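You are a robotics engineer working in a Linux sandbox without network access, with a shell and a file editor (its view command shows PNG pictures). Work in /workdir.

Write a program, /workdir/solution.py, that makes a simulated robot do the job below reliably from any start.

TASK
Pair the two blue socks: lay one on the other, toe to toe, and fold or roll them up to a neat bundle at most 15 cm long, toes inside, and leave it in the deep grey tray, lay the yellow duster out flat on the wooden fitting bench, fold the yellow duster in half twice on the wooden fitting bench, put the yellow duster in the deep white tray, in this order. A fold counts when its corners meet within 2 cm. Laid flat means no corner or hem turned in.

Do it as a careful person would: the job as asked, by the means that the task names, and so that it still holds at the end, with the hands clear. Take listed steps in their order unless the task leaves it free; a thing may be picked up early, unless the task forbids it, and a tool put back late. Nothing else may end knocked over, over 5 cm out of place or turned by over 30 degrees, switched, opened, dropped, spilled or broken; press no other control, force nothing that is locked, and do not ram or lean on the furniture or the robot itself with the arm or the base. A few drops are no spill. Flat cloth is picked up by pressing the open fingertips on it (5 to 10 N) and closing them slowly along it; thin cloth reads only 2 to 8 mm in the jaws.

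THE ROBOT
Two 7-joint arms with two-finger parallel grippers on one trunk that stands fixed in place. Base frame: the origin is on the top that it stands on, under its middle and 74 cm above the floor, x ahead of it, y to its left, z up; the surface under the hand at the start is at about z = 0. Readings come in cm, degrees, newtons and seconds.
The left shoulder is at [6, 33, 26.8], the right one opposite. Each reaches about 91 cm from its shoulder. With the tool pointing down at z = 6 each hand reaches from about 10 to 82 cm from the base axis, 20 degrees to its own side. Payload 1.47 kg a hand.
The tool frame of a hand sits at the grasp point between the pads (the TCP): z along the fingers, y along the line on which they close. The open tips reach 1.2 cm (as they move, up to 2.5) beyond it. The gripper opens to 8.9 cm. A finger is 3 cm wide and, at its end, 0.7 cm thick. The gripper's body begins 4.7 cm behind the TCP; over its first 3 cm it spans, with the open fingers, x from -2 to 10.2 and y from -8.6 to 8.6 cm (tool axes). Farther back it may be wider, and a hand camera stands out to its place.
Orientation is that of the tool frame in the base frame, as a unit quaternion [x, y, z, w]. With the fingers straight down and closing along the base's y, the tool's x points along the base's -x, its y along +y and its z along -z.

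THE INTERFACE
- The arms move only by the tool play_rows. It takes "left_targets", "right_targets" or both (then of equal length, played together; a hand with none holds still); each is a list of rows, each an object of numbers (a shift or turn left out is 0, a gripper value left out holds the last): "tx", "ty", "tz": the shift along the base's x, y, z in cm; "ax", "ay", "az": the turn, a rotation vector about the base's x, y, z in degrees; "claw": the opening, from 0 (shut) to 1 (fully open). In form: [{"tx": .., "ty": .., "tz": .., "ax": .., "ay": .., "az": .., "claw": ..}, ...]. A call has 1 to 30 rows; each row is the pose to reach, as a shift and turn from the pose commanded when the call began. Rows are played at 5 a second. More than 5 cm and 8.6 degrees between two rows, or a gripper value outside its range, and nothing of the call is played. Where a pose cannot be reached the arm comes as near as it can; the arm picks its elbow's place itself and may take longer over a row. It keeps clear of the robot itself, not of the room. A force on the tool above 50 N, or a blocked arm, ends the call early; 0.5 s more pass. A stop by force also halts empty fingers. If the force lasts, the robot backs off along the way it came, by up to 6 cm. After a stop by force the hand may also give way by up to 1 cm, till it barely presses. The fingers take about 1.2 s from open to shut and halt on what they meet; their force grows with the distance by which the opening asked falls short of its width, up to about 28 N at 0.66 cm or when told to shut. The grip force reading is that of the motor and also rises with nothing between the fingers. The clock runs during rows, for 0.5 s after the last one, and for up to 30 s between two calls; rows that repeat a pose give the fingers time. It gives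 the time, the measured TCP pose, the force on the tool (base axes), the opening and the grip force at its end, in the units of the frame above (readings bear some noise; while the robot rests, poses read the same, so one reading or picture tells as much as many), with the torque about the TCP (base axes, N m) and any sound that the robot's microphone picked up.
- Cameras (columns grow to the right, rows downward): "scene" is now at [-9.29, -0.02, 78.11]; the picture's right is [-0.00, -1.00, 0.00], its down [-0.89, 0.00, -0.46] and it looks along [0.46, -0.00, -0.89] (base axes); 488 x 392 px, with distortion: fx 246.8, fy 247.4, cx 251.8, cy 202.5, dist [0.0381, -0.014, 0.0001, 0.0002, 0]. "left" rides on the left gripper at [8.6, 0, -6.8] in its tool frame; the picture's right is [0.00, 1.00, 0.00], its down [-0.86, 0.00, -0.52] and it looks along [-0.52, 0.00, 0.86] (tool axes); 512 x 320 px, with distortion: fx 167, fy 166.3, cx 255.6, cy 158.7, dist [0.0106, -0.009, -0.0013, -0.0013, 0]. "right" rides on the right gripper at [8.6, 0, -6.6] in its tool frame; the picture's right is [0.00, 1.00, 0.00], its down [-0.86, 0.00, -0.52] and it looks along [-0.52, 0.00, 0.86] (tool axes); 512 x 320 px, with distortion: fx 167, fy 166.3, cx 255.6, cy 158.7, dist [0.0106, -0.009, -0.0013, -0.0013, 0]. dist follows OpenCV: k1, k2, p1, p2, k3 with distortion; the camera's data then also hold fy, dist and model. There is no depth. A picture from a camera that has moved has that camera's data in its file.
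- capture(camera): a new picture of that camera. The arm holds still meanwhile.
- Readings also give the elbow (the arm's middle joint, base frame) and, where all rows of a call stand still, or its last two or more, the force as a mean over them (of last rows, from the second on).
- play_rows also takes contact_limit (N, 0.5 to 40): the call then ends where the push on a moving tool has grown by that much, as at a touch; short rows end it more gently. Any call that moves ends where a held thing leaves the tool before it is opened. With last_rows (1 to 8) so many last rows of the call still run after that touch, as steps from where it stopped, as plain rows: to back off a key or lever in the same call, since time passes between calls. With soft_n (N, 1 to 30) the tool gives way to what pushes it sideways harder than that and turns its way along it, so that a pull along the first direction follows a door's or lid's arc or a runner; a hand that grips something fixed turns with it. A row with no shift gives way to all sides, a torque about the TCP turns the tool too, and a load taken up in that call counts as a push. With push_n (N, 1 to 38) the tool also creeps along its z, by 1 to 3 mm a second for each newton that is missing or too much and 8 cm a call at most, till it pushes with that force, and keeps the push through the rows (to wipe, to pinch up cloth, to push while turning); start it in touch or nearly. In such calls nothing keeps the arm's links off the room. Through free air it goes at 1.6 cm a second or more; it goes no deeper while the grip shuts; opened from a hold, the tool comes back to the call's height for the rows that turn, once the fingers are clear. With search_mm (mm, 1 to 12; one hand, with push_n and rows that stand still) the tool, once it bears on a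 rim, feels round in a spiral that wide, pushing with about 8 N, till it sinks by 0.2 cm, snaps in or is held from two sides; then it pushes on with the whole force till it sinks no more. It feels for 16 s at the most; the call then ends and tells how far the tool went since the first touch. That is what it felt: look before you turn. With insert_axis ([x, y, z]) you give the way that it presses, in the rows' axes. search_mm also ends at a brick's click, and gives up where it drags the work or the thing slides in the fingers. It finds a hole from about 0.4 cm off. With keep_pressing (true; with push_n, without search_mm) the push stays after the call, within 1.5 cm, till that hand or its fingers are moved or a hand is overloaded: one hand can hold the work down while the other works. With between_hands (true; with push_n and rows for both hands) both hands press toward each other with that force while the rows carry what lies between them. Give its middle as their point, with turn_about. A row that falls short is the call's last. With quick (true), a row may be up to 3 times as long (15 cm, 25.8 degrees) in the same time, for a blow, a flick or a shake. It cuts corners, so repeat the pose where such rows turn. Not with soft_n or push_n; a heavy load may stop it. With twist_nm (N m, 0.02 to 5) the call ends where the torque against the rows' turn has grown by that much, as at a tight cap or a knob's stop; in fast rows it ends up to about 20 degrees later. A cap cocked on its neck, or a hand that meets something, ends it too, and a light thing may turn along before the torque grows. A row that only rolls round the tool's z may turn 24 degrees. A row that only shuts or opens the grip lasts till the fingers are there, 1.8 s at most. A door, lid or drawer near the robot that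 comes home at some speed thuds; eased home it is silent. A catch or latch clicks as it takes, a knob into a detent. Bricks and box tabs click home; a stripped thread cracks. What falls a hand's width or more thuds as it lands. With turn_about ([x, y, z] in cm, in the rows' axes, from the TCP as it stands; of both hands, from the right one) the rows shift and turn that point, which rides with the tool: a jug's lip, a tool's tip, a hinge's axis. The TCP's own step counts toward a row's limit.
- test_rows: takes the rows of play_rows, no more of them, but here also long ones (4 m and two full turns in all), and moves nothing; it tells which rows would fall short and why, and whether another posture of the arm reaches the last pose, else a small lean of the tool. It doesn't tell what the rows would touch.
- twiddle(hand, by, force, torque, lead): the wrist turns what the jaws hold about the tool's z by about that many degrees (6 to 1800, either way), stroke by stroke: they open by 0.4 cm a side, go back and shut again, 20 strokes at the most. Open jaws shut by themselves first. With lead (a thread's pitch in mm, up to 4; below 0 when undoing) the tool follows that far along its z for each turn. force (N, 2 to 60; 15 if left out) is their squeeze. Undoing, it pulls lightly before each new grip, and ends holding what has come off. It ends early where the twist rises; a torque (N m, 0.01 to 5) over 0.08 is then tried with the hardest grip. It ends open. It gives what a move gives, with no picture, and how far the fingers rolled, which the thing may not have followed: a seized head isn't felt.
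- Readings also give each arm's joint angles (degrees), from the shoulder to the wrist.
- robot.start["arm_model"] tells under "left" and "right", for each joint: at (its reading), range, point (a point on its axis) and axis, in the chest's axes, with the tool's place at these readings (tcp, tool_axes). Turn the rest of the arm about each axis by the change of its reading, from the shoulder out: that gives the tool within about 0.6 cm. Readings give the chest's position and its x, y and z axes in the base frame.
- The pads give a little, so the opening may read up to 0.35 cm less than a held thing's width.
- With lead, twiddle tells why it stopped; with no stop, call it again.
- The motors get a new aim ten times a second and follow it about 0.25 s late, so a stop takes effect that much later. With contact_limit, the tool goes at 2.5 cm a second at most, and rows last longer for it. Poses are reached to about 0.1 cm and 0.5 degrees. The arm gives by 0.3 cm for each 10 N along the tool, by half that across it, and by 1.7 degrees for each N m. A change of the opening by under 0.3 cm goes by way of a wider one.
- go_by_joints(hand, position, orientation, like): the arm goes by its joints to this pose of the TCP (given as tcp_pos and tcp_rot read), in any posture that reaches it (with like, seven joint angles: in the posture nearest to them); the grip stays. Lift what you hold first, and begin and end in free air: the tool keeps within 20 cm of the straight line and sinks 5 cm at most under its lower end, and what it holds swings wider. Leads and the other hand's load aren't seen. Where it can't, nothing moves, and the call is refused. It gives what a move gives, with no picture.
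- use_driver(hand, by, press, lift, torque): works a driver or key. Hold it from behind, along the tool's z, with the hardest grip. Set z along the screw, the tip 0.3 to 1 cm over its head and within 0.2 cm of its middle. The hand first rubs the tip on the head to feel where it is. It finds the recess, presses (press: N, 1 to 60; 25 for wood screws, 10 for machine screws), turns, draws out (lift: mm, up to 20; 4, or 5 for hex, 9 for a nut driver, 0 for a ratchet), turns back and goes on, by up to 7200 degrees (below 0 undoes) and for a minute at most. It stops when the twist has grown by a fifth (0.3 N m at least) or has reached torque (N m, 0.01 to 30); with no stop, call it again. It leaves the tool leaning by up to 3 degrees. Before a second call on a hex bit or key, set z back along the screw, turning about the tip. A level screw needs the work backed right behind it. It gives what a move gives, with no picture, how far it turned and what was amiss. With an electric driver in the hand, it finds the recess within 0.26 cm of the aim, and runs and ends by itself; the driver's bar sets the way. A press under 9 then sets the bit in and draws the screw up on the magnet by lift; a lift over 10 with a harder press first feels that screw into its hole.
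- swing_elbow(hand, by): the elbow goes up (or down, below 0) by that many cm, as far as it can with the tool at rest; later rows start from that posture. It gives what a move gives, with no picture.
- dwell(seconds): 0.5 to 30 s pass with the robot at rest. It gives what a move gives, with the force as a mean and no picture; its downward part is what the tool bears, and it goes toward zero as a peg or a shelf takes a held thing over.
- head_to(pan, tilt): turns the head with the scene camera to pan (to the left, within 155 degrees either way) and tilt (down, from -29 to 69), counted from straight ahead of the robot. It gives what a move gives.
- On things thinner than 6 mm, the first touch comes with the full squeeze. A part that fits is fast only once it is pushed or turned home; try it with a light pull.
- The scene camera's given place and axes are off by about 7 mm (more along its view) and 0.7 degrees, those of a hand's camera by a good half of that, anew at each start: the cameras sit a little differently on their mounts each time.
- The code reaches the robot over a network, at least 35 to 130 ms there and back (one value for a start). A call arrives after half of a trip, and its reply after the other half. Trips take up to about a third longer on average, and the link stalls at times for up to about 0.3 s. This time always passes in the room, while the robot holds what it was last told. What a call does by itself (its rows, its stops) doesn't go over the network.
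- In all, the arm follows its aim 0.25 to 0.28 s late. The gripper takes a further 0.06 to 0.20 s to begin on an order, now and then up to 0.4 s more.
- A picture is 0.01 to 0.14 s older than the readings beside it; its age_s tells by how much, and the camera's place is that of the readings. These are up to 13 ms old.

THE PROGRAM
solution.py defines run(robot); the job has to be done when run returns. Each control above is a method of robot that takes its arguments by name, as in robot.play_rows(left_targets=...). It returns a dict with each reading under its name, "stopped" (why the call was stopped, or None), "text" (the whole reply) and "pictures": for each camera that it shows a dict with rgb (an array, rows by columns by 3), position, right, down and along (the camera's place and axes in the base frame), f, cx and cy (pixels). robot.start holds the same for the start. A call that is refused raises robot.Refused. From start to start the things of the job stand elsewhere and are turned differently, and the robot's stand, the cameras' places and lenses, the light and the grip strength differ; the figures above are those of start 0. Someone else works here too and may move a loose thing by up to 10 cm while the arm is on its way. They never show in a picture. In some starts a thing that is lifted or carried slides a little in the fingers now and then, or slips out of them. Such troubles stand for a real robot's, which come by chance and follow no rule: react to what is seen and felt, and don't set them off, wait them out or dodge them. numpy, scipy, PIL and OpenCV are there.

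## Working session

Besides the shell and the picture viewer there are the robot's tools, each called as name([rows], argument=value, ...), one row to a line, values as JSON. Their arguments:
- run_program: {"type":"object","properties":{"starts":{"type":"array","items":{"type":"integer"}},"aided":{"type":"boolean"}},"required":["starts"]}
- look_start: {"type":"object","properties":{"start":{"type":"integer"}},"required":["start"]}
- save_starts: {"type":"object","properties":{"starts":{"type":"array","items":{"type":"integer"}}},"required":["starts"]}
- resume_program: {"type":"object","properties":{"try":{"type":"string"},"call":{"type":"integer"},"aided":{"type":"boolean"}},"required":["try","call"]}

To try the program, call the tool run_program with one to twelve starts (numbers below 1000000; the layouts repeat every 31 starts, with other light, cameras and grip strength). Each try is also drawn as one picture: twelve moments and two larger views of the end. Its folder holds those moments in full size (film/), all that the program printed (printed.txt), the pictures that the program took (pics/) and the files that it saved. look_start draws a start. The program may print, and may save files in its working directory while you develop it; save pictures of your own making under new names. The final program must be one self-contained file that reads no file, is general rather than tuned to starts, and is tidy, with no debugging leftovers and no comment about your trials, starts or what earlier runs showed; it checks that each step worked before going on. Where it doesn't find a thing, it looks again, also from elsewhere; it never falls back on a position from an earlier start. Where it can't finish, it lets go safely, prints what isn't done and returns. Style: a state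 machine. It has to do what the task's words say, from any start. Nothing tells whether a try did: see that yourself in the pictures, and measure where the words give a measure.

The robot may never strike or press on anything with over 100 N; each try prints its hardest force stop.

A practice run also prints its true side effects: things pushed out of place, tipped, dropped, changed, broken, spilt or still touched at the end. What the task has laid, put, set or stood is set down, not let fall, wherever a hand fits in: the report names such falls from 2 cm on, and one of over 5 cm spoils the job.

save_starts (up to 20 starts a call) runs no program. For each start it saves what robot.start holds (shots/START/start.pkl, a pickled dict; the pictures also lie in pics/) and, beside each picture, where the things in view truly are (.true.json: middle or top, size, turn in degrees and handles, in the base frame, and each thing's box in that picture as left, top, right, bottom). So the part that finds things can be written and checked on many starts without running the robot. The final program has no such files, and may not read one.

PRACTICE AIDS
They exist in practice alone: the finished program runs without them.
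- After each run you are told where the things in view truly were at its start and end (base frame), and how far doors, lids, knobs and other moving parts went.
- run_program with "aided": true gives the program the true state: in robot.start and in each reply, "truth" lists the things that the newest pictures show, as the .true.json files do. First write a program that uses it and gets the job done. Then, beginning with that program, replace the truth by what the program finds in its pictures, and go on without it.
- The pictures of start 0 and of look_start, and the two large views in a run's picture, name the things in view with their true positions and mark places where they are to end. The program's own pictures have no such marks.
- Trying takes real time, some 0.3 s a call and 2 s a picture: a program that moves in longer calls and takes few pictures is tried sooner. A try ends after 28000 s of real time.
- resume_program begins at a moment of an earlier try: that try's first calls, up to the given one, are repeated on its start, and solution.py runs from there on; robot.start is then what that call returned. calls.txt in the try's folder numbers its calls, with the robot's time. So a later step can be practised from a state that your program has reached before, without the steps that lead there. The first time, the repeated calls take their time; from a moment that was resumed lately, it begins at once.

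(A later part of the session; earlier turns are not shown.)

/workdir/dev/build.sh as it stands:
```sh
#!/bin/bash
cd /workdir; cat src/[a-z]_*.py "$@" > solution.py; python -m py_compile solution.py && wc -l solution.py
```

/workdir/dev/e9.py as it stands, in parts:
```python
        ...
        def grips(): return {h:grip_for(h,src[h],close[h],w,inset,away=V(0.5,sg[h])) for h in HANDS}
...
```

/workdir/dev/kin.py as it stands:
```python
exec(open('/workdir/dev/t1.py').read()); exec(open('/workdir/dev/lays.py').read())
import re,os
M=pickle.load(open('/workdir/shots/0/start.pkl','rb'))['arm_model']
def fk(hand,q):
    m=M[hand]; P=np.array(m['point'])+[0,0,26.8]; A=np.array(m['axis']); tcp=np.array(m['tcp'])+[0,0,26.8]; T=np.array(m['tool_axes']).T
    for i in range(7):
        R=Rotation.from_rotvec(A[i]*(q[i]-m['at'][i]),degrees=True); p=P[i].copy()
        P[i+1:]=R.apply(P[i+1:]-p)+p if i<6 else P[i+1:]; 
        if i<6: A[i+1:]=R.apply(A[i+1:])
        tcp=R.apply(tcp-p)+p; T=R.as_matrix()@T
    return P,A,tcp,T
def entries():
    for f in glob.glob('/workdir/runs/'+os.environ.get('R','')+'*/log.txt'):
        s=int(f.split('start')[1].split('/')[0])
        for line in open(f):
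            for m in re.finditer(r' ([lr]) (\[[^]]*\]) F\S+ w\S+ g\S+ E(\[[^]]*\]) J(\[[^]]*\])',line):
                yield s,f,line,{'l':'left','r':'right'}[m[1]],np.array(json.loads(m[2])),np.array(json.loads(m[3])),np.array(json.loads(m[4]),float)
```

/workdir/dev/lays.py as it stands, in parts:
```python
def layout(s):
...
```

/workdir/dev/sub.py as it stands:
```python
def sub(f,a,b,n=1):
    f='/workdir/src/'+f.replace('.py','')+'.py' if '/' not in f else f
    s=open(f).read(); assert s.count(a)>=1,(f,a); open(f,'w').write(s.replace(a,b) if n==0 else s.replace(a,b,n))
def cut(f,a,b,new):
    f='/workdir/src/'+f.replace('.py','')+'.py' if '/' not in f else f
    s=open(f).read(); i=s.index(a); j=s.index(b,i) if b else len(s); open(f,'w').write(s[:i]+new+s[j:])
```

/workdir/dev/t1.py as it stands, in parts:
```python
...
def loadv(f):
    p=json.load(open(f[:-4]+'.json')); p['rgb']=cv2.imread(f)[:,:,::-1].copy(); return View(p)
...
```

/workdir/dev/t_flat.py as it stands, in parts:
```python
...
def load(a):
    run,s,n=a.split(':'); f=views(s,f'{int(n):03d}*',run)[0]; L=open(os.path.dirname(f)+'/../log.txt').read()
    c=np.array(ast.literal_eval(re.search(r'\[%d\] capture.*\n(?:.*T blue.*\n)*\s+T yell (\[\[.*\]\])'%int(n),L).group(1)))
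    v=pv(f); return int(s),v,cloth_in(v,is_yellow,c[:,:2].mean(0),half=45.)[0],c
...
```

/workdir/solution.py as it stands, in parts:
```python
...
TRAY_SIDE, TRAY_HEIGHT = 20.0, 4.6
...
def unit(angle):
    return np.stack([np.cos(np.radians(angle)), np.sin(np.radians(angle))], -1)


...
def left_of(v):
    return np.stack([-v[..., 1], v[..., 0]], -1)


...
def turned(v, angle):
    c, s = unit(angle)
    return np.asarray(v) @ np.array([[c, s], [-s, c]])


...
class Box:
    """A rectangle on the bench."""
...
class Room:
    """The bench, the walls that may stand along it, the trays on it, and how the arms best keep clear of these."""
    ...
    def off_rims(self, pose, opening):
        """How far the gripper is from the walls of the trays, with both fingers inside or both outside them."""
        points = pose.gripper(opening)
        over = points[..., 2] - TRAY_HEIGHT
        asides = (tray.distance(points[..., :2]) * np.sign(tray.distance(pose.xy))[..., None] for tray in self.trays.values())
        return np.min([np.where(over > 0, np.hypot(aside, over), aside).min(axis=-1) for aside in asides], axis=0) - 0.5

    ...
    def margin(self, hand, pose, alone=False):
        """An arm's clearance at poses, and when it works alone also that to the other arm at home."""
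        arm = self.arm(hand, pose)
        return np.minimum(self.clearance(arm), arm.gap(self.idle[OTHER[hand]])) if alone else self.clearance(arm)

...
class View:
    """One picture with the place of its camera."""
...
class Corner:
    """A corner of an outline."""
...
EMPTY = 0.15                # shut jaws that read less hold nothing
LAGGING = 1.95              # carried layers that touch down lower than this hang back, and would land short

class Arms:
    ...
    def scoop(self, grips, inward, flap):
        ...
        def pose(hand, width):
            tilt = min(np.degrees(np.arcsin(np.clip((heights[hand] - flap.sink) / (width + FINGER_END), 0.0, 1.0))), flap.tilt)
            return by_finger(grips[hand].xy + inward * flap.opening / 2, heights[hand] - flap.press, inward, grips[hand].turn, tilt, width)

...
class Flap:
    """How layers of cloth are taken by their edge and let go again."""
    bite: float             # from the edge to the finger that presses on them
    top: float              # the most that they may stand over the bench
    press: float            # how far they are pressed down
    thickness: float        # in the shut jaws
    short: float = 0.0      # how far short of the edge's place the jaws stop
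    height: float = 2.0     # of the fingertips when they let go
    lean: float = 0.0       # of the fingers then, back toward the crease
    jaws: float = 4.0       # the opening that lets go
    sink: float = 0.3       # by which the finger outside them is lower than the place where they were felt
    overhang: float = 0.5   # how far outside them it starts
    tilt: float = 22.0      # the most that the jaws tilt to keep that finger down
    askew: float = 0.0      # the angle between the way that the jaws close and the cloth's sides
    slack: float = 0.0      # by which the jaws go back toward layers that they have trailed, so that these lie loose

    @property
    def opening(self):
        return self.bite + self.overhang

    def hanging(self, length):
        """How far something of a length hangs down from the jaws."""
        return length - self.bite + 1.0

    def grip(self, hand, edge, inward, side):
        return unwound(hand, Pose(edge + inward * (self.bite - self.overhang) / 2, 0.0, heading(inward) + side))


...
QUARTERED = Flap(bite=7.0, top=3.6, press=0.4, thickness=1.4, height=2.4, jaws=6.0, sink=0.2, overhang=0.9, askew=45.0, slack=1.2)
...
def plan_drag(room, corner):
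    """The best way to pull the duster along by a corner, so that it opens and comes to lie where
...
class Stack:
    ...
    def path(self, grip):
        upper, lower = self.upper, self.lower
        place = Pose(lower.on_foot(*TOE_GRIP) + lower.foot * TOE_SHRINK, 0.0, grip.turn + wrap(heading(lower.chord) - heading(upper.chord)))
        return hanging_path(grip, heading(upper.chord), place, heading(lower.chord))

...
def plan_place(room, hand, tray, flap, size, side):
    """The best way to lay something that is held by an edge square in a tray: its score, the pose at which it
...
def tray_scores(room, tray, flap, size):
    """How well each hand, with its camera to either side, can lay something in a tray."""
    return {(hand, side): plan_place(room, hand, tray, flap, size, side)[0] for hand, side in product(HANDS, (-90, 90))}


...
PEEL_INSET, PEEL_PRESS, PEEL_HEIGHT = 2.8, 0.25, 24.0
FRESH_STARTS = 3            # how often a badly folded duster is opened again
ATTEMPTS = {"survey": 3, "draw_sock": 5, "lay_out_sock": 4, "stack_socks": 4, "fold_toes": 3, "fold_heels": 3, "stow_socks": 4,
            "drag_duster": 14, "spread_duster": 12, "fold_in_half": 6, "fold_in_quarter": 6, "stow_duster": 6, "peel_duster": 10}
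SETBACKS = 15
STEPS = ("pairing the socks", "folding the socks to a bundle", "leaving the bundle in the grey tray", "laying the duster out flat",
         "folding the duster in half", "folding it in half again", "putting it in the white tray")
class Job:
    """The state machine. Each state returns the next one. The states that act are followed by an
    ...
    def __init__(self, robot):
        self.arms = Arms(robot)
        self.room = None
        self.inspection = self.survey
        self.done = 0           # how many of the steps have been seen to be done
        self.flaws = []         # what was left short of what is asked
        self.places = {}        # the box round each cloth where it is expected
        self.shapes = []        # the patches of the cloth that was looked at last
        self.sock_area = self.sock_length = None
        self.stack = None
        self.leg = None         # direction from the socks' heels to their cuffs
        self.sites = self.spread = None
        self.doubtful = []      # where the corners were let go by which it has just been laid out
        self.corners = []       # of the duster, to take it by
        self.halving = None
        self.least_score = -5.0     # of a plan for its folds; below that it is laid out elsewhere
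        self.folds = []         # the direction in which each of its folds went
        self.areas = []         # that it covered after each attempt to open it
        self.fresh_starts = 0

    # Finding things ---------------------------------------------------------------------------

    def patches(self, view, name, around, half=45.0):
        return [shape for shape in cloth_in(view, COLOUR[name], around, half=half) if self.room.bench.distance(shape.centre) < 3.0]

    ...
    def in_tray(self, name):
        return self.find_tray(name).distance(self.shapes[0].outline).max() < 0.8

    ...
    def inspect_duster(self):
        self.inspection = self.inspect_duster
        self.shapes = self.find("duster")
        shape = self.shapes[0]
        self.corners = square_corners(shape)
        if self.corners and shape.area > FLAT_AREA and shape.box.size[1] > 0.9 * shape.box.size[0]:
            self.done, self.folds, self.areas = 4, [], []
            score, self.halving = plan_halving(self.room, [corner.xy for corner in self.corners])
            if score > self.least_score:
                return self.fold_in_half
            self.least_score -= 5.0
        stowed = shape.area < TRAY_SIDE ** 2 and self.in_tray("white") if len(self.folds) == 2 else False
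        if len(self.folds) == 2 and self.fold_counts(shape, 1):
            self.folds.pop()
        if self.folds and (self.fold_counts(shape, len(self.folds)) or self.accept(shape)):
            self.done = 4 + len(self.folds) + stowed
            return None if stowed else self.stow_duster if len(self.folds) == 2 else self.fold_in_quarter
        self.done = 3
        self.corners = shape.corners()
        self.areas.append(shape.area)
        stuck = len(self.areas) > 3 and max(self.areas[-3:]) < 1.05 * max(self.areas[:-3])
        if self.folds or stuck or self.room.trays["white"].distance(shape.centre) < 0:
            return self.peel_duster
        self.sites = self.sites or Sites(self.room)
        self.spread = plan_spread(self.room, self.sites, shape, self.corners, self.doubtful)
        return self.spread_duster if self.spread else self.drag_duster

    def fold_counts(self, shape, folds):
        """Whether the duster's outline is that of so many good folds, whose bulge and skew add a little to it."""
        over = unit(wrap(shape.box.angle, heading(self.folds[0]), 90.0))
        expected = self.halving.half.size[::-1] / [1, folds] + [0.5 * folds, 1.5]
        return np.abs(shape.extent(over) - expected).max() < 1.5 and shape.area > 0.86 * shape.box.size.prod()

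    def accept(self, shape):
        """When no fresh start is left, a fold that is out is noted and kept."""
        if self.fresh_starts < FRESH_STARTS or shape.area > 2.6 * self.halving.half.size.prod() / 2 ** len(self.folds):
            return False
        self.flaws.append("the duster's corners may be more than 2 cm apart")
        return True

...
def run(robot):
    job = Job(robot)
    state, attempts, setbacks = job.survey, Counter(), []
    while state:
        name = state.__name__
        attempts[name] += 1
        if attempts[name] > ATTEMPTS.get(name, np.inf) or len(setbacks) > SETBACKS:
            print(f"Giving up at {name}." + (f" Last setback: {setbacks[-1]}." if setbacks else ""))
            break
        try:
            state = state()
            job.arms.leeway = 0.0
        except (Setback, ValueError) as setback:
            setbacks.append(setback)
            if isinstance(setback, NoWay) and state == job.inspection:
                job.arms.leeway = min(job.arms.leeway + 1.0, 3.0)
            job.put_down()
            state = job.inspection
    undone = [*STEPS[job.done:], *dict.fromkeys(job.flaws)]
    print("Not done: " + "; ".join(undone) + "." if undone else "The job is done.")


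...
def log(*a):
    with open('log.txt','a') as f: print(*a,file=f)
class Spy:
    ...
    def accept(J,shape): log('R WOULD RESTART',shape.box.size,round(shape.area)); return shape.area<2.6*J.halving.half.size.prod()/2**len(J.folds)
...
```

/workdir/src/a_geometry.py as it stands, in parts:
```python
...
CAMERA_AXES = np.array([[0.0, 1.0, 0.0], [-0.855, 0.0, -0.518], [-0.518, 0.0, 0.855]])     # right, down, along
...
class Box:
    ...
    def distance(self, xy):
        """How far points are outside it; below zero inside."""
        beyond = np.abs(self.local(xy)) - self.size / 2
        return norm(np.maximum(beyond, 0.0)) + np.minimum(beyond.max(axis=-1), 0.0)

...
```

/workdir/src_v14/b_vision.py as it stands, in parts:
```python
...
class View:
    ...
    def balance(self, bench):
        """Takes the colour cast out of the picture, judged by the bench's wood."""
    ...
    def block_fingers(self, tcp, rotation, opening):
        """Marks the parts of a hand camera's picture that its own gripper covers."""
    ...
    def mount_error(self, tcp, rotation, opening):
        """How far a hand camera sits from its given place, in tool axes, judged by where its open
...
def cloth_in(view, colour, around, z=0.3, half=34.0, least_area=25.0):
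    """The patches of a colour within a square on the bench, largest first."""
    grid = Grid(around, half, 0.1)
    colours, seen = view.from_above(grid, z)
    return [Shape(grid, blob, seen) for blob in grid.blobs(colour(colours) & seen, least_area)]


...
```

```bash
cd /workdir; cat > /tmp/t_re.py <<'E'
import re,glob
for f in sorted(glob.glob('/workdir/runs/037_start*/log.txt')+glob.glob('/workdir/runs/04*_start*/log.txt')+glob.glob('/workdir/runs/050_start*/log.txt')):
    T=open(f).read()
    if '== peel_duster' not in T: continue
    out=[];t=0
    for part in T.split('\n== ')[1:]:
        n=part.split()[0]; ts=re.findall(r' t(\d+)\.',part); t=ts[-1] if ts else t
        if 'inspect_duster' in n:
            s=re.findall(r'SEEN \[\((\d+)',part); o=re.findall(r'T yell.*open (\S+)',part); out.append(f"[{s[-1] if s else '?'}@{t}]")
        elif 'sock' not in n and 'check' not in n:
            w=re.findall(r' w(\d\.\d+) g2\d',part)
            out.append(n.replace('_duster','').replace('fold_in_','')+(f"(w{w[0]}"+(f",{w[1]}" if 'spread' in n and len(w)>1 else '')+")" if w and n[:4] in('peel','drag','spre') else '')+('!' if 'SETBACK' in part else ''))
    print(f[14:27],' '.join(out))
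E
python /tmp/t_re.py; grep -n "PEEL" runs/037_start496/solution.py | head -5; grep -n "def pull" -A14 runs/037_start496/solution.py
```

```text
037_start496/ [256@10] drag(w0.35) [502@36] spread(w0.43,0.43) [810@78] half [421@122] quarter [229@155] peel [304@188] drag(w0.44) [313@217] drag(w0.4) [207@246] peel(w0.66) [272@280] drag(w0.42) [282@307] drag(w0.75) [354@334] drag(w0.64) [596@360] drag(w0.49) [592@387] spread(w0.46,0.46) [489@459] peel(w0.47) [497@493] drag(w0.44) [516@525]
037_start498/ [253@11] drag [460@44] drag(w0.4) [318@83] spread(w1.02,0.54) [402@143] peel(w0.32) [354@177] drag(w0.47) [347@216] drag [363@246] peel(w0.51) [461@272] drag [477@301] drag [471@341] peel [528@368] drag [527@397] drag(w0.43) [525@422] peel [505@468] spread(w0.47,0.43) [632@519]
037_start499/ [255@12] drag(w0.37) [?@57] [520@67] spread(w0.45) [811@125] half [413@167] quarter [139@200] stow [206@238] peel [322@272] drag [415@310] spread! [261@362] drag(w1.13) [240@394] peel(w0.29) [305@431] spread(w0.43,0.53) [731@473] spread(w0.43,0.43) [791@524]
037_start500/ [261@11] drag [488@41] drag [559@79] spread(w0.45,0.45) [826@132] half [427@174] quarter [222@203] peel(w1.22) [324@231] spread(w1.25,0.76) [365@282] spread(w0.94) [385@330] spread(w0.1,1.15)! [400@363] spread(w0.0,0.44)! [409@394] peel(w0.4) [255@439] drag(w0.77) [264@462] drag(w0.39) [388@488] spread(w0.46,0.39) [818@533]
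037_start503/ [254@10] drag [463@42] spread(w0.45,0.45) [806@88] half [422@129] quarter [226@164] stow [216@201] peel [343@237] drag(w0.43) [341@262] spread(w0.89) [757@309] spread(w0.38,0.38) [815@367] half [413@412] quarter [231@446] stow [217@485]
037_start505/ [265@9] drag [476@40] spread(w0.41,0.41) [811@83] half [419@124] quarter [229@155] peel [346@184] spread(w0.74,0.54) [323@229] spread(w0.52,0.45) [521@274] spread(w0.34,0.34) [806@322] half [422@371] quarter [230@398] stow [233@432]
037_start506/ [256@11] drag(w0.32) [519@51] spread(w1.23) [772@106] spread(w0.4,0.34)! [201@206] drag [215@240] peel(w0.68) [270@265] drag! [277@286] drag! [?@311] [275@318] peel(w0.43) [246@354] spread(w0.97,0.28) [515@428] spread(w0.42,0.49) [808@474] half [414@519]
037_start509/ [255@12] drag [449@44] drag(w0.46) [379@80] spread(w0.84,0.47) [406@139] peel(w0.36) [279@179] spread(w0.45,0.45) [745@224] spread(w0.46,0.39) [801@272] half [420@323] quarter [224@354] stow [216@394]
037_start511/ [256@11] drag(w0.36) [496@45] spread(w0.36,0.44) [817@88] half [429@125] quarter [228@155] stow [229@190] peel(w0.03)! [232@212] peel(w0.94) [231@237] drag(w1.31) [236@259] spread(w0.36,0.4) [310@306] spread(w0.29,0.29) [812@352] half [429@397] quarter [225@427] stow [212@468]
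037_start515/ [256@11] drag(w0.33) [479@42] spread(w0.4,0.4) [816@86] half [425@127] quarter [221@161] peel(w0.45) [275@202] spread(w1.06,1.06) [635@252] spread(w0.4,0.43) [817@300] half [426@347] quarter [225@380] stow [213@417]
037_start522/ [254@10] drag(w0.31) [483@42] spread(w0.41,0.41) [806@86] half [418@129] quarter [225@161] stow [223@199] peel(w0.4) [394@236] spread(w0.57,0.57) [731@281] spread(w0.46,0.42) [814@325] half [419@365] quarter [223@398] stow [216@435]
044_start656/ [256@10] drag(w0.49) [425@41] spread(w0.94,0.52)! [709@100] spread(w0.46,0.46) [812@145] drag [420@178] drag [417@210] spread(w0.29,0.29) [391@252] peel(w0.45) [387@283] drag! [385@305] drag(w0.44) [440@333] spread(w0.4,0.34) [785@395]
050_start1002 [257@15] drag(w0.32) [501@75] spread(w0.68,0.38) [783@143] spread(w0.44,0.47)! [303@191] spread [354@235] spread [358@279] peel(w0.4) [388@315] spread(w0.45,0.45) [472@369] spread(w0.44,0.76) [813@416] half [432@458]
1637:PEEL_INSET, PEEL_PRESS, PEEL_HEIGHT = 2.8, 0.25, 24.0
1984:        self.pull([replace(corner, xy=corner.xy + corner.inward * PEEL_INSET) for corner in corners], 4.0, PEEL_PRESS, PEEL_HEIGHT)
1992:    def pull(self, corners, top, press, height):
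1993-        plans = [(plan_drag(self.room, corner), corner) for corner in corners]
1994-        _, hand, grip, end = best((score + 8 * corner.quality() - 8 * (corner.quality() < 0.02), *plan) for (score, *plan), corner in plans)
1995-        grip = self.take("duster", self.shapes[0], {hand: grip}, CORNER_JAWS, top, press)[hand]
1996-        length, way = norm(end.xy - grip.xy), direction(end.xy - grip.xy)
1997-        self.doubtful = []
1998-        self.places["duster"] = Box(end.xy - 14.0 * way, heading(way), np.array([34.0, 26.0]))
1999-        pull = [replace(end, xy=grip.xy + way * along, z=height) for along in (10.0, max(length - 0.8 * height, 11.0))]
2000-        self.arms.glide({hand: [grip.shifted(up=height / 2), *pull, end]}, 3.5)
2001-        self.arms.let_go([hand], CORNER_JAWS + 0.5)
2002-
2003-    def spread_duster(self):
2004-        """Holds the duster up by two corners, draws its hem taut and trails it onto the bench."""
2005-        plan = self.spread
2006-        grips = self.take("duster", self.shapes[0], plan.grips, CORNER_JAWS, 1.5)
```

```bash
cd /workdir; ls runs/047_start1000 runs/041_start*/ | head -20; cat dev/v_fin.py | head -30; cat runs/047_start1000/pics/$(ls runs/047_start1000/pics | tail -2 | head -1)
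```

```text
runs/041_start620/:
calls.txt
film
film.png
pics
printed.txt
solution.py

runs/041_start621/:
calls.txt
film
film.png
pics
printed.txt
solution.py

runs/041_start625/:
calls.txt
film
film.png
exec(open('/workdir/dev/t1.py').read()); exec(open('/workdir/dev/lays.py').read())
import os
run=sys.argv[1]; ims=[]
for s in map(int,sys.argv[2:]):
    R=layout(s%31); row=[]
    fs=sorted(glob.glob(f'/workdir/runs/{run}_start{s}/pics/*_[lr]*.png'))[-20:]
    info=[]
    for f in fs:
        v=loadv(f); v.balance(R.bench); sh=cloth_in(v,is_yellow,v.position[:2],half=45)
        if not sh: continue
        info.append((f,v,sh[0]))
    half=[i for i in info if 330<i[2].area<520 and i[2].box.size[0]<36 and i[2].area>.8*i[2].box.size.prod() and i[1].position[2]>28][-1:]
    q=[i for i in info if 150<i[2].area<320 and (not half or i[0]>half[0][0]) and i[2].whole]
    bench=[i for i in q if i[1].position[2]>28][:1]; close=[i for i in info if bench and i[0]>bench[0][0] and i[1].position[2]<28][:1]; last=[i for i in q if i[1].position[2]>28][-1:]
    for grp,z in((half,0.6),(bench,1.2),(last,1.5)):
        if not grp: row.append(np.zeros((250,250,3),np.uint8)); continue
        f,v,sh=grp[0]; h=18 if grp is half else 12
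        im,px=top(v,sh.box.centre,h,z=z,cell=h/125); text(im,f"{s} {f.split('/')[-1][:5]} {sh.box.size.round(1)} A{sh.area:.0f}"); row.append(im[:250,:250])
    ims+=row
tile(ims,6)
{"position": [23.49, 15.62, 36.2], "right": [-1.0, -0.0059, -0.0024], "down": [-0.0063, 0.95, 0.3122], "along": [0.0004, 0.3123, -0.95], "f": 167.0, "cx": 255.6, "cy": 158.7, "fy": 166.3, "dist": [0.0106, -0.009, -0.0013, -0.0013, 0], "model": "radial", "age_s": 0.053}
```

```bash
cd /workdir; cat > dev/t_areas.py <<'E'
exec(open('/workdir/dev/t1.py').read()); exec(open('/workdir/dev/lays.py').read())
import os
from multiprocessing import Pool
run=sys.argv[1]
def one(s):
    R=layout(s%31); errs={'left':[],'right':[]}; out=[]
    fs=sorted(glob.glob(f'/workdir/runs/{run}_start{s}/pics/*_[lr]*.png'))
    for f in fs:
        v=loadv(f); h='left' if 'left' in f else 'right'
        tool=np.linalg.inv(CAMERA_AXES)@v.axes; rot=Rotation.from_matrix(tool.T); tcp=v.position-np.array([8.6,0,-6.8 if h=='left' else -6.6])@tool
        if v.position[2]<30: continue
        try: e=v.mount_error(tcp,rot,8.88)
        except Exception: e=None
        if e is None: continue
        errs[h].append(e); v.position=v.position+rot.apply(np.median(errs[h],axis=0)); v.block_fingers(tcp,rot,8.88)
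        v.balance(R.bench); c=v.position[:2]; sh=cloth_in(v,is_yellow,c,half=45)
        if sh and sh[0].whole and (not out or abs(out[-1][1]-sh[0].area)>3 or out[-1][1]<300): out.append((h[0],round(sh[0].area),round(float(v.position[2])),sh[0].box.size.round(1).tolist()))
    k=[i for i,o in enumerate(out) if o[1]>760]
    return s,out[k[0] if k else 0:]
with Pool(4) as P:
    for s,o in P.map(one,map(int,sys.argv[2:])): print(s,' '.join(f'{a}{b}@{c}'+(str(d) if b<300 else '') for a,b,c,d in o))
E
time python dev/t_areas.py 047 $(seq 1000 1011); nproc
```

```text
1000 l775@44 r820@43 r423@35
1001 l474@44 r432@36 r241@36[16.4, 15.8] l257@36[17.4, 16.4]
1002 r804@44 l450@36 l373@36 l801@44 l206@44[15.6, 13.9]
1003 r823@45 r425@37 r229@37[16.3, 14.9]
1004 r266@38[23.4, 18.9] l266@36[22.8, 18.1] l265@36[22.8, 18.0] l258@36[22.7, 18.3] r281@36[22.0, 20.1] l515@44 l226@36[16.2, 14.6]
1005 l264@41[23.8, 17.9] l268@36[22.7, 18.2] l264@36[22.9, 17.6] l256@36[22.7, 17.7] l441@44 l714@44 l435@36 l215@44[15.0, 14.9] l215@44[14.9, 14.9] l211@44[14.9, 14.8] l212@44[14.9, 14.7]
1006 r817@45 r429@37 l220@36[15.7, 15.3] l220@36[15.7, 15.3]
1007 r267@40[23.8, 18.8] l266@36[22.9, 17.8] l257@36[22.9, 18.2] l472@44 l426@36 r228@36[15.5, 15.3] l215@36[15.5, 14.9] l216@36[15.5, 14.9]
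1008 l776@45 l408@37 l402@45 l246@37[17.0, 16.3] l265@45[26.9, 13.6] l433@45 l808@45 l233@37[16.4, 14.8] l229@37[17.7, 14.3] l229@37[17.8, 14.3]
1009 l262@42[23.8, 17.8] l278@37[23.7, 17.9] l264@37[22.7, 17.9] l265@37[22.8, 18.1] l255@37[22.7, 18.1] l755@45 l433@37 l230@37[16.0, 15.4] l225@37[15.6, 15.6] l225@37[15.6, 15.6]
1010 r821@44 r440@36 r226@36[15.8, 14.9] r217@36[15.8, 15.0] r217@36[15.8, 14.9]
1011 l821@44 l425@36 r223@36[15.5, 15.1]
2
real	0m18.163s
user	0m29.954s
sys	0m3.917s
```

```bash
cd /workdir; cat > dev/t_areas.py <<'E'
exec(open('/workdir/dev/t1.py').read()); exec(open('/workdir/dev/lays.py').read())
import os
from multiprocessing import Pool
run=sys.argv[1]
def one(s):
    R=layout(s%31); errs={'left':[],'right':[]}; out=[]; L=[]
    fs=sorted(glob.glob(f'/workdir/runs/{run}_start{s}/pics/*_[lr]*.png'))
    for f in fs:
        v=loadv(f); h='left' if 'left' in f else 'right'
        tool=np.linalg.inv(CAMERA_AXES)@v.axes; rot=Rotation.from_matrix(tool.T); tcp=v.position-np.array([8.6,0,-6.8 if h=='left' else -6.6])@tool
        if v.position[2]<30: continue
        try: e=v.mount_error(tcp,rot,8.88)
        except Exception: e=None
        if e is not None: errs[h].append(e)
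        L.append((v,h,tcp,rot,f))
    for v,h,tcp,rot,f in L[-11:]:
        if errs[h]: v.position=v.position+rot.apply(np.median(errs[h],axis=0))
        v.block_fingers(tcp,rot,8.88)
        v.balance(R.bench); c=v.position[:2]; sh=cloth_in(v,is_yellow,c,half=45)
        if sh and sh[0].whole: out.append((h[0]+('T' if R.trays['white'].distance(sh[0].centre)<0 else ''),round(sh[0].area),round(float(v.position[2])),sh[0].box.size.round(1).tolist()))
    k=[i for i,o in enumerate(out) if o[1]>760]
    return s,len(fs),out[k[-1] if k else 0:]
with Pool(2) as P:
    for s,n,o in P.map(one,map(int,sys.argv[2:])): print(s,n,' '.join(f'{a}{b}@{c}'+(str(d) if b<300 else '') for a,b,c,d in o))
E
time python dev/t_areas.py 047 $(seq 1000 1011); ls runs/047_start1000/pics/*.png | wc -l;  ls runs/047_start1000/pics/*.png | tail -12; grep -c capture runs/047_start1000/calls.txt
```

```text
1000 49 r820@43 r423@35 r225@35[16.2, 14.7] lT213@36[15.4, 14.3] lT213@36[15.5, 14.3]
1001 38 r817@44 r432@36 r241@36[16.4, 15.8] l257@36[17.4, 16.4] l492@32 lT230@36[16.1, 15.7] lT230@36[16.1, 15.7]
1002 57 l800@44 l426@36 l224@36[16.1, 14.5] lT206@44[15.6, 13.9] lT213@36[15.8, 14.2]
1003 43 r823@45 r426@37 r229@37[16.3, 14.9] r588@33 lT215@36[16.1, 14.3] lT215@36[16.1, 14.3]
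1004 41 l811@44 l422@36 l226@36[16.2, 14.6] lT226@36[16.4, 15.1] lT226@36[16.4, 15.1]
1005 50 l825@44 l435@36 l230@36[15.5, 15.4] lT215@44[15.0, 14.9] lT215@44[14.9, 14.9] lT211@44[14.9, 14.8] lT212@44[14.9, 14.7]
1006 44 r817@45 r429@37 l225@36[15.5, 15.3] lT220@36[15.7, 15.3] lT220@36[15.7, 15.3]
1007 40 l816@44 l425@36 r228@36[15.5, 15.3] lT215@36[15.5, 14.9] lT216@36[15.5, 14.9]
1008 65 l808@45 r432@36 l233@37[16.4, 14.8] lT229@37[17.7, 14.3] lT229@37[17.8, 14.3]
1009 45 l817@45 l433@37 l230@37[16.0, 15.4] lT225@37[15.6, 15.6] lT225@37[15.6, 15.6]
1010 43 r821@44 r439@36 r226@36[15.8, 14.9] rT217@36[15.7, 15.0] rT217@36[15.8, 14.9]
1011 40 l821@44 l425@36 r223@36[15.5, 15.1] lT212@36[15.0, 15.0] lT211@36[15.1, 15.0]
53
runs/047_start1000/pics/243_left.png
runs/047_start1000/pics/244_right.png
runs/047_start1000/pics/259_right.png
runs/047_start1000/pics/262_right.png
runs/047_start1000/pics/264_right.png
runs/047_start1000/pics/266_right.png
runs/047_start1000/pics/278_right.png
runs/047_start1000/pics/282_left.png
runs/047_start1000/pics/285_left.png
runs/047_start1000/pics/293_left.png
runs/047_start1000/pics/301_left.png
runs/047_start1000/pics/302_left.png
50
real	0m11.604s
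user	0m20.021s
sys	0m2.301s
```

```bash
cd /workdir; cp -r src src_v15; cat > /tmp/ed.py <<'E'
exec(open('/workdir/dev/sub.py').read())
sub('d_plans','''    tilt: float = 22.0      # the most that the jaws tilt to keep that finger down
''','')
sub('c_arms','''0.0, 1.0))), flap.tilt)''','''0.0, 1.0))), SCOOP_TILT)''')
sub('c_arms','''LAGGING = 1.95 ''','''SCOOP_TILT = 22.0           # the most that the jaws tilt to keep the sweeping finger on the bench
LAGGING = 1.95 ''')
sub('e_job','''FRESH_STARTS = 3            # how often a badly folded duster is opened again
''','''SPLAY = (1.145, 1.085)      # the most that it covers, in quarters of its flat area, when its corners meet: on the bench and in the tray
FRESH_STARTS = 3            # how often a badly folded duster is opened again
FRESH_START_TIME = 600.0    # the seconds that have to be left for that
TIME_LIMIT = 1500.0
''')
sub('e_job','''"drag_duster": 14, "spread_duster": 12, "fold_in_half": 6, "fold_in_quarter": 6, "stow_duster": 6, "peel_duster": 10}''',
 '''"drag_duster": 20, "spread_duster": 20, "fold_in_half": 8, "fold_in_quarter": 8, "stow_duster": 8, "peel_duster": 12}''')
sub('e_job','''        self.halving = None
''','''        self.halving = self.flat_area = None
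''')
sub('e_job','''        self.fresh_starts = 0

''','''        self.fresh_starts = 0

    def time_left(self):
        return TIME_LIMIT - self.arms.reading["time_s"]

''')
sub('e_job','''            self.done, self.folds, self.areas = 4, [], []
''','''            self.done, self.folds, self.areas, self.flat_area = 4, [], [], shape.area
''')
sub('e_job','''        stowed = shape.area < TRAY_SIDE ** 2 and self.in_tray("white") if len(self.folds) == 2 else False
''','''        stowed = int(len(self.folds) == 2 and shape.area < TRAY_SIDE ** 2 and self.in_tray("white"))
''')
sub('e_job','''        if self.folds and (self.fold_counts(shape, len(self.folds)) or self.accept(shape)):
''','''        splayed = len(self.folds) == 2 and shape.area > SPLAY[stowed] * self.flat_area / 4
        if self.folds and (not splayed and self.fold_counts(shape, len(self.folds)) or self.accept(shape)):
''')
sub('e_job','''        if self.fresh_starts < FRESH_STARTS or shape.area > 2.6 * self.halving.half.size.prod() / 2 ** len(self.folds):
            return False
''','''        if self.fresh_starts < FRESH_STARTS and self.time_left() > FRESH_START_TIME or shape.area > 1.3 * self.flat_area / 2 ** len(self.folds):
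            return False
''')
sub('z_run','''        if attempts[name] > ATTEMPTS.get(name, np.inf) or len(setbacks) > SETBACKS:
''','''        if name in ATTEMPTS and (attempts[name] > ATTEMPTS[name] or job.time_left() < 0) or len(setbacks) > SETBACKS:
''')
E
python /tmp/ed.py && dev/build.sh && awk 'length>150{print FILENAME": "FNR": "length}' solution.py; grep -n "time_s" dev/fake.py dev/t_dry.py | head; (timeout 200 python dev/t_dry.py 20 | tail -15)
```

```text
2150 solution.py
20 0 cpu29 sw64 el0 PS-1.6 l10 | H-0.1 | H-0.1 | H-0.1 | H-0.2 | H-0.1 | H-0.1 | H-0.1 | H-0.1 | H-0.1 | H-0.1 | H-0.1 | H-0.2 | H-0.1 | H-0.1 | H-0.1 | H-0.1 | H-0.1 | H-0.2 | H-0.0 | H-0.1 | H-0.1 | H-0.1 | H-0.1 | H-0.1 | H-0.0 | H-0.1
```

```bash
cd /workdir; grep -h "head_to" runs/040_start591/log.txt | head -2; python - <<'E'
import pickle,glob
print(pickle.load(open(sorted(glob.glob('shots/*/start.pkl'))[0],'rb'))['time_s'])
E
cat > /tmp/t_insp.py <<'E'
import sys,glob,json,numpy as np
sys.path.insert(0,'/workdir'); import solution as S
from solution import *
from PIL import Image
def loadv(f):
    d=json.load(open(f[:-4]+'.json')); d['rgb']=np.array(Image.open(f).convert('RGB')); return View(d)
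import pickle
class Rob:
    start=pickle.load(open(sorted(glob.glob('/workdir/shots/*/start.pkl'))[0],'rb')); Refused=KeyError
for s in (1001,1009,1007):
    o=json.load(open('/workdir/dev/rooms.json'))[str(s%31)]; B=lambda b:Box(np.array(b[0]),b[1],np.array(b[2]))
    R=Room(B(o['bench'])); R.trays={k:B(t) for k,t in o['trays'].items()}
    seq=[]
    for f in sorted(glob.glob(f'/workdir/runs/047_start{s}/pics/*_[lr]*.png'))[-22:]:
        v=loadv(f)
        if v.position[2]<33.5: continue
        v.balance(R.bench); sh=cloth_in(v,is_yellow,v.position[:2],half=45)
        if sh and sh[0].whole: seq.append(sh)
    flat=[x for x in seq if x[0].area>770][-1]; q=[x for x in seq if x[0].area<245]; tray=q[-1]
    for t,fs in((100,0),(1000,0),(100,3)):
        J=Job(Rob); J.room=J.arms.room=R; J.arms.reading=dict(Rob.start,time_s=t); J.fresh_starts=fs
        J.find=lambda n:flat; a=J.inspect_duster().__name__
        J.find=lambda n:tray; J.in_tray=lambda n:np.bool_(True); u=unit(tray[0].box.angle); J.folds=[u,left_of(u)]
        n=J.inspect_duster(); print(s,t,fs,a,round(J.flat_area),round(tray[0].area),n and n.__name__,J.done,J.flaws)
        if n:
            class Stop(Exception): pass
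            def take(name,shape,grips,*a): print('   peel grip',grips,{h:(R.off_rims(g,4.0),R.margin(h,g,alone=True)) for h,g in grips.items()}); raise Stop
            J.take=take
            try: n()
            except Stop: pass
print(STEPS[J.done:])
E
python /tmp/t_insp.py
```

```text
[1] head_to  r3 t2.2  
[3] head_to  r2 t5.0  
0.0
1001 100 0 fold_in_half 814 231 peel_duster 3 []
   peel grip {'right': Pose(xy=array([19.95610826, 20.88113385]), z=0.0, turn=np.float64(1.5802621529963687), lean=array([0., 0.]), swivel=0.0)} {'right': (np.float64(0.923316239713676), np.float64(-1.5121695535129227))}
1001 1000 0 fold_in_half 814 231 None 7 ["the duster's corners may be more than 2 cm apart"]
1001 100 3 fold_in_half 814 231 None 7 ["the duster's corners may be more than 2 cm apart"]
1009 100 0 fold_in_half 798 219 peel_duster 3 []
   peel grip {'left': Pose(xy=array([ 8.57354874, 57.99938049]), z=0.0, turn=np.float64(20.168480736963573), lean=array([0., 0.]), swivel=0.0)} {'left': (np.float64(1.2341387329292166), np.float64(1.0360603527864924))}
1009 1000 0 fold_in_half 798 219 None 7 ["the duster's corners may be more than 2 cm apart"]
1009 100 3 fold_in_half 798 219 None 7 ["the duster's corners may be more than 2 cm apart"]
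1007 100 0 fold_in_half 821 217 None 7 []
1007 1000 0 fold_in_half 821 217 None 7 []
1007 100 3 fold_in_half 821 217 None 7 []
()
```

```bash
cd /workdir; cat > /tmp/t_peel.py <<'E'
import sys,json,numpy as np
sys.path.insert(0,'/workdir')
from solution import *
from multiprocessing import Pool
def one(l):
    o=json.load(open('/workdir/dev/rooms.json'))[str(l)]; B=lambda b:Box(np.array(b[0]),b[1],np.array(b[2]))
    R=Room(B(o['bench'])); R.trays={k:B(t) for k,t in o['trays'].items()}
    if 'white' not in R.trays: return f'{l} none'
    tray=R.trays['white']; size=np.full(2,20.5); out=[]
    sc=tray_scores(R,tray,QUARTERED,size); top=max(sc.values())
    for (h,side),s in sc.items():
        if s<top-2: continue
        _,place,lying=plan_place(R,h,tray,QUARTERED,size,side); res=[]
        for k in range(4):
            inw=turned(lying,90*k); xy=tray.centre-inw*10.0
            c=Corner(xy+inw*PEEL_INSET,inw,90.,(10,10),0.,0); sco,hand,grip,end=plan_drag(R,c)
            res.append(f'{hand[0]} m{R.margin(hand,grip,alone=True):.1f} r{R.off_rims(grip,4.):.1f} s{sco:.0f}')
        out.append(f'{h[0]}{side}: '+' | '.join(res))
    return f'{l} '+'\n   '.join(out)
with Pool(2) as P: print('\n'.join(P.map(one,range(31))))
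E
time python /tmp/t_peel.py
```

```text
0 l-90: l m3.8 r0.7 s6 | r m8.2 r1.1 s11 | l m9.2 r0.7 s11 | l m1.5 r0.7 s6
   l90: l m9.2 r0.7 s11 | l m1.5 r0.7 s6 | l m3.8 r0.7 s6 | r m8.2 r1.1 s11
   r-90: r m8.2 r1.1 s11 | l m9.2 r0.7 s11 | l m1.5 r0.7 s6 | l m3.8 r0.7 s6
   r90: l m3.8 r0.7 s6 | r m8.2 r1.1 s11 | l m9.2 r0.7 s11 | l m1.5 r0.7 s6
1 l-90: l m3.7 r1.1 s13 | l m4.7 r1.1 s9 | l m-2.3 r0.7 s-17 | r m-2.6 r0.7 s-13
   l90: l m4.7 r1.1 s9 | l m-2.3 r0.7 s-17 | r m-2.6 r0.7 s-13 | l m3.7 r1.1 s13
2 l-90: l m-0.5 r1.1 s1 | l m0.1 r1.1 s1 | l m-7.0 r0.7 s-53 | l m-7.9 r0.7 s-56
   l90: l m-7.0 r0.7 s-53 | l m-7.9 r0.7 s-56 | l m-0.5 r1.1 s1 | l m0.1 r1.1 s1
3 l-90: l m-1.1 r0.7 s-12 | l m4.8 r1.1 s9 | l m2.0 r1.1 s9 | l m-5.2 r0.7 s-41
   l90: l m-5.2 r0.7 s-41 | l m-1.1 r0.7 s-12 | l m4.8 r1.1 s9 | l m2.0 r1.1 s9
4 l-90: r m2.3 r0.7 s11 | r m7.8 r1.1 s13 | r m2.5 r0.7 s9 | r m-2.5 r0.7 s-19
   l90: r m2.5 r0.7 s9 | r m-2.5 r0.7 s-19 | r m2.3 r0.7 s11 | r m7.8 r1.1 s13
   r-90: r m2.3 r0.7 s11 | r m7.8 r1.1 s13 | r m2.5 r0.7 s9 | r m-2.5 r0.7 s-19
   r90: r m2.5 r0.7 s9 | r m-2.5 r0.7 s-19 | r m2.3 r0.7 s11 | r m7.8 r1.1 s13
5 l-90: r m2.6 r1.1 s6 | r m3.7 r0.7 s4 | l m9.5 r0.7 s0 | r m1.0 r1.1 s4
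   l90: l m9.5 r0.7 s0 | r m1.0 r1.1 s4 | r m2.6 r1.1 s6 | r m3.7 r0.7 s4
   r-90: r m3.7 r0.7 s4 | l m9.5 r0.7 s0 | r m1.0 r1.1 s4 | r m2.6 r1.1 s6
   r90: r m1.0 r1.1 s4 | r m2.6 r1.1 s6 | r m3.7 r0.7 s4 | l m9.5 r0.7 s0
6 l-90: l m-6.1 r1.1 s-41 | l m0.3 r0.7 s7 | l m-1.7 r0.7 s-13 | l m-9.1 r1.1 s-68
   l90: l m-1.7 r0.7 s-13 | l m-9.1 r1.1 s-68 | l m-6.1 r1.1 s-41 | l m0.3 r0.7 s7
7 l-90: l m0.6 r0.7 s8 | r m3.1 r0.7 s12 | r m1.6 r0.7 s10 | r m-2.4 r1.1 s-18
   r-90: r m-2.4 r1.1 s-18 | l m0.6 r0.7 s8 | r m3.1 r0.7 s12 | r m1.6 r0.7 s10
   r90: r m-2.4 r1.1 s-18 | l m0.6 r0.7 s8 | r m3.1 r0.7 s12 | r m1.6 r0.7 s10
8 l-90: l m0.8 r0.7 s9 | r m9.3 r0.7 s12 | r m5.4 r0.7 s10 | r m-0.3 r0.7 s-1
   l90: r m5.4 r0.7 s10 | r m-0.3 r0.7 s-1 | l m0.8 r0.7 s9 | r m9.3 r0.7 s12
   r-90: l m0.8 r0.7 s9 | r m9.3 r0.7 s12 | r m5.4 r0.7 s10 | r m-0.3 r0.7 s-1
   r90: r m-0.3 r0.7 s-1 | l m0.8 r0.7 s9 | r m9.3 r0.7 s12 | r m5.4 r0.7 s10
9 l-90: l m0.7 r0.7 s12 | r m8.3 r0.7 s12 | r m2.0 r0.7 s8 | r m-1.8 r1.1 s-12
   l90: r m2.0 r0.7 s8 | r m-1.8 r1.1 s-12 | l m0.7 r0.7 s12 | r m8.3 r0.7 s12
   r-90: l m0.7 r0.7 s12 | r m8.3 r0.7 s12 | r m2.0 r0.7 s8 | r m-1.8 r1.1 s-12
   r90: r m2.0 r0.7 s8 | r m-1.8 r1.1 s-12 | l m0.7 r0.7 s12 | r m8.3 r0.7 s12
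10 l-90: l m-1.7 r1.1 s-5 | l m4.2 r0.7 s12 | l m1.3 r0.7 s7 | l m-5.8 r1.1 s-42
   l90: l m1.3 r0.7 s7 | l m-5.8 r1.1 s-42 | l m-1.7 r1.1 s-5 | l m4.2 r0.7 s12
11 l-90: r m2.5 r0.7 s9 | r m7.8 r0.7 s12 | r m3.6 r1.1 s10 | r m-2.6 r0.7 s-19
   l90: r m3.6 r1.1 s10 | r m-2.6 r0.7 s-19 | r m2.5 r0.7 s9 | r m7.8 r0.7 s12
   r-90: r m2.5 r0.7 s9 | r m7.8 r0.7 s12 | r m3.6 r1.1 s10 | r m-2.6 r0.7 s-19
   r90: r m-2.6 r0.7 s-19 | r m2.5 r0.7 s9 | r m7.8 r0.7 s12 | r m3.6 r1.1 s10
12 l-90: l m-4.6 r1.1 s-28 | l m1.9 r0.7 s12 | l m0.0 r0.7 s3 | l m-7.4 r1.1 s-56
   l90: l m0.0 r0.7 s3 | l m-7.4 r1.1 s-56 | l m-4.6 r1.1 s-28 | l m1.9 r0.7 s12
13 l-90: l m-2.5 r0.7 s-15 | l m-1.7 r0.7 s-13 | l m-8.7 r1.1 s-66 | l m-10.0 r1.1 s-73
   l90: l m-8.7 r1.1 s-66 | l m-10.0 r1.1 s-73 | l m-2.5 r0.7 s-15 | l m-1.7 r0.7 s-13
14 l-90: l m1.9 r1.1 s12 | l m3.5 r1.1 s8 | l m-3.1 r0.7 s-23 | l m-5.6 r0.7 s-37
   l90: l m-3.1 r0.7 s-23 | l m-5.6 r0.7 s-37 | l m1.9 r1.1 s12 | l m3.5 r1.1 s8
15 l-90: l m5.1 r1.1 s13 | r m8.6 r0.7 s12 | r m2.3 r0.7 s7 | r m1.8 r0.7 s8
   l90: r m2.3 r0.7 s7 | r m1.8 r0.7 s8 | l m5.1 r1.1 s13 | r m8.6 r0.7 s12
   r-90: l m5.1 r1.1 s13 | r m8.6 r0.7 s12 | r m2.3 r0.7 s7 | r m1.8 r0.7 s8
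   r90: r m1.8 r0.7 s8 | l m5.1 r1.1 s13 | r m8.6 r0.7 s12 | r m2.3 r0.7 s7
16 l-90: l m-0.4 r0.7 s2 | l m0.9 r0.7 s5 | l m-6.0 r1.1 s-45 | l m-7.9 r1.1 s-56
   l90: l m-6.0 r1.1 s-45 | l m-7.9 r1.1 s-56 | l m-0.4 r0.7 s2 | l m0.9 r0.7 s5
17 l-90: l m1.4 r1.1 s9 | l m2.0 r0.7 s5 | l m-5.2 r1.1 s-38 | l m-5.7 r1.1 s-38
   l90: l m-5.2 r1.1 s-38 | l m-5.7 r1.1 s-38 | l m1.4 r1.1 s9 | l m2.0 r0.7 s5
18 l-90: l m5.9 r0.7 s12 | r m9.2 r1.1 s12 | r m3.0 r1.1 s6 | r m2.6 r1.1 s8
   l90: r m3.0 r1.1 s6 | r m2.6 r1.1 s8 | l m5.9 r0.7 s12 | r m9.2 r1.1 s12
   r-90: l m5.9 r0.7 s12 | r m9.2 r1.1 s12 | r m3.0 r1.1 s6 | r m2.6 r1.1 s8
   r90: r m2.6 r1.1 s8 | l m5.9 r0.7 s12 | r m9.2 r1.1 s12 | r m3.0 r1.1 s6
19 l-90: r m9.1 r0.7 s12 | r m8.0 r0.7 s11 | r m1.6 r0.7 s6 | r m3.0 r0.7 s10
   l90: r m1.6 r0.7 s6 | r m3.0 r0.7 s10 | r m9.1 r0.7 s12 | r m8.0 r0.7 s11
   r-90: r m9.1 r0.7 s12 | r m8.0 r0.7 s11 | r m1.6 r0.7 s6 | r m3.0 r0.7 s10
   r90: r m3.0 r0.7 s10 | r m9.1 r0.7 s12 | r m8.0 r0.7 s11 | r m1.6 r0.7 s6
20 l-90: l m0.4 r0.7 s8 | r m5.3 r0.7 s12 | r m1.1 r1.1 s9 | r m-2.8 r1.1 s-22
   l90: r m1.1 r1.1 s9 | r m-2.8 r1.1 s-22 | l m0.4 r0.7 s8 | r m5.3 r0.7 s12
   r-90: l m0.4 r0.7 s8 | r m5.3 r0.7 s12 | r m1.1 r1.1 s9 | r m-2.8 r1.1 s-22
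   r90: r m-2.8 r1.1 s-22 | l m0.4 r0.7 s8 | r m5.3 r0.7 s12 | r m1.1 r1.1 s9
21 l-90: l m2.0 r1.1 s6 | l m2.2 r1.1 s9 | l m-5.1 r0.7 s-40 | l m-5.3 r0.7 s-46
   l90: l m2.2 r1.1 s9 | l m-5.1 r0.7 s-40 | l m-5.3 r0.7 s-46 | l m2.0 r1.1 s6
22 l-90: l m1.6 r1.1 s9 | l m1.9 r0.7 s4 | l m-5.4 r1.1 s-39 | l m-5.5 r1.1 s-37
   l90: l m-5.4 r1.1 s-39 | l m-5.5 r1.1 s-37 | l m1.6 r1.1 s9 | l m1.9 r0.7 s4
23 l-90: l m-2.6 r1.1 s-13 | l m3.0 r1.1 s9 | l m-0.2 r0.7 s-1 | l m-7.0 r1.1 s-50
   l90: l m-0.2 r0.7 s-1 | l m-7.0 r1.1 s-50 | l m-2.6 r1.1 s-13 | l m3.0 r1.1 s9
24 l-90: l m2.8 r0.7 s7 | l m1.8 r0.7 s7 | r m-5.0 r0.7 s-41 | l m-4.2 r1.1 s-36
   l90: l m1.8 r0.7 s7 | r m-5.0 r0.7 s-41 | l m-4.2 r1.1 s-36 | l m2.8 r0.7 s7
25 l-90: l m-0.3 r1.1 s6 | l m5.3 r0.7 s12 | l m1.9 r0.7 s6 | l m-5.0 r1.1 s-35
   l90: l m1.9 r0.7 s6 | l m-5.0 r1.1 s-35 | l m-0.3 r1.1 s6 | l m5.3 r0.7 s12
26 l-90: l m7.0 r0.7 s12 | l m7.2 r0.7 s12 | r m4.0 r1.1 s6 | r m3.3 r0.7 s6
   l90: r m4.0 r1.1 s6 | r m3.3 r0.7 s6 | l m7.0 r0.7 s12 | l m7.2 r0.7 s12
   r-90: l m7.0 r0.7 s12 | l m7.2 r0.7 s12 | r m4.0 r1.1 s6 | r m3.3 r0.7 s6
   r90: r m3.3 r0.7 s6 | l m7.0 r0.7 s12 | l m7.2 r0.7 s12 | r m4.0 r1.1 s6
27 l-90: l m0.8 r1.1 s12 | l m8.1 r1.1 s12 | l m6.7 r1.1 s7 | l m-0.7 r0.7 s-2
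   l90: l m6.7 r1.1 s7 | l m-0.7 r0.7 s-2 | l m0.8 r1.1 s12 | l m8.1 r1.1 s12
28 l-90: l m0.7 r0.7 s11 | l m5.1 r1.1 s10 | l m0.2 r0.7 s2 | l m-5.4 r0.7 s-40
   l90: l m0.2 r0.7 s2 | l m-5.4 r0.7 s-40 | l m0.7 r0.7 s11 | l m5.1 r1.1 s10
29 l-90: l m-1.3 r1.1 s-5 | l m-0.6 r1.1 s-4 | l m-7.6 r0.7 s-58 | l m-8.7 r0.7 s-62
   l90: l m-7.6 r0.7 s-58 | l m-8.7 r0.7 s-62 | l m-1.3 r1.1 s-5 | l m-0.6 r1.1 s-4
30 l-90: r m3.1 r1.1 s12 | l m5.5 r0.7 s13 | l m2.6 r0.7 s7 | r m-2.4 r0.7 s-17
   l90: l m2.6 r0.7 s7 | r m-2.4 r0.7 s-17 | r m3.1 r1.1 s12 | l m5.5 r0.7 s13
   r-90: l m2.6 r0.7 s7 | r m-2.4 r0.7 s-17 | r m3.1 r1.1 s12 | l m5.5 r0.7 s13
   r90: l m2.6 r0.7 s7 | r m-2.4 r0.7 s-17 | r m3.1 r1.1 s12 | l m5.5 r0.7 s13
real	0m48.188s
user	1m26.697s
sys	0m6.372s
```

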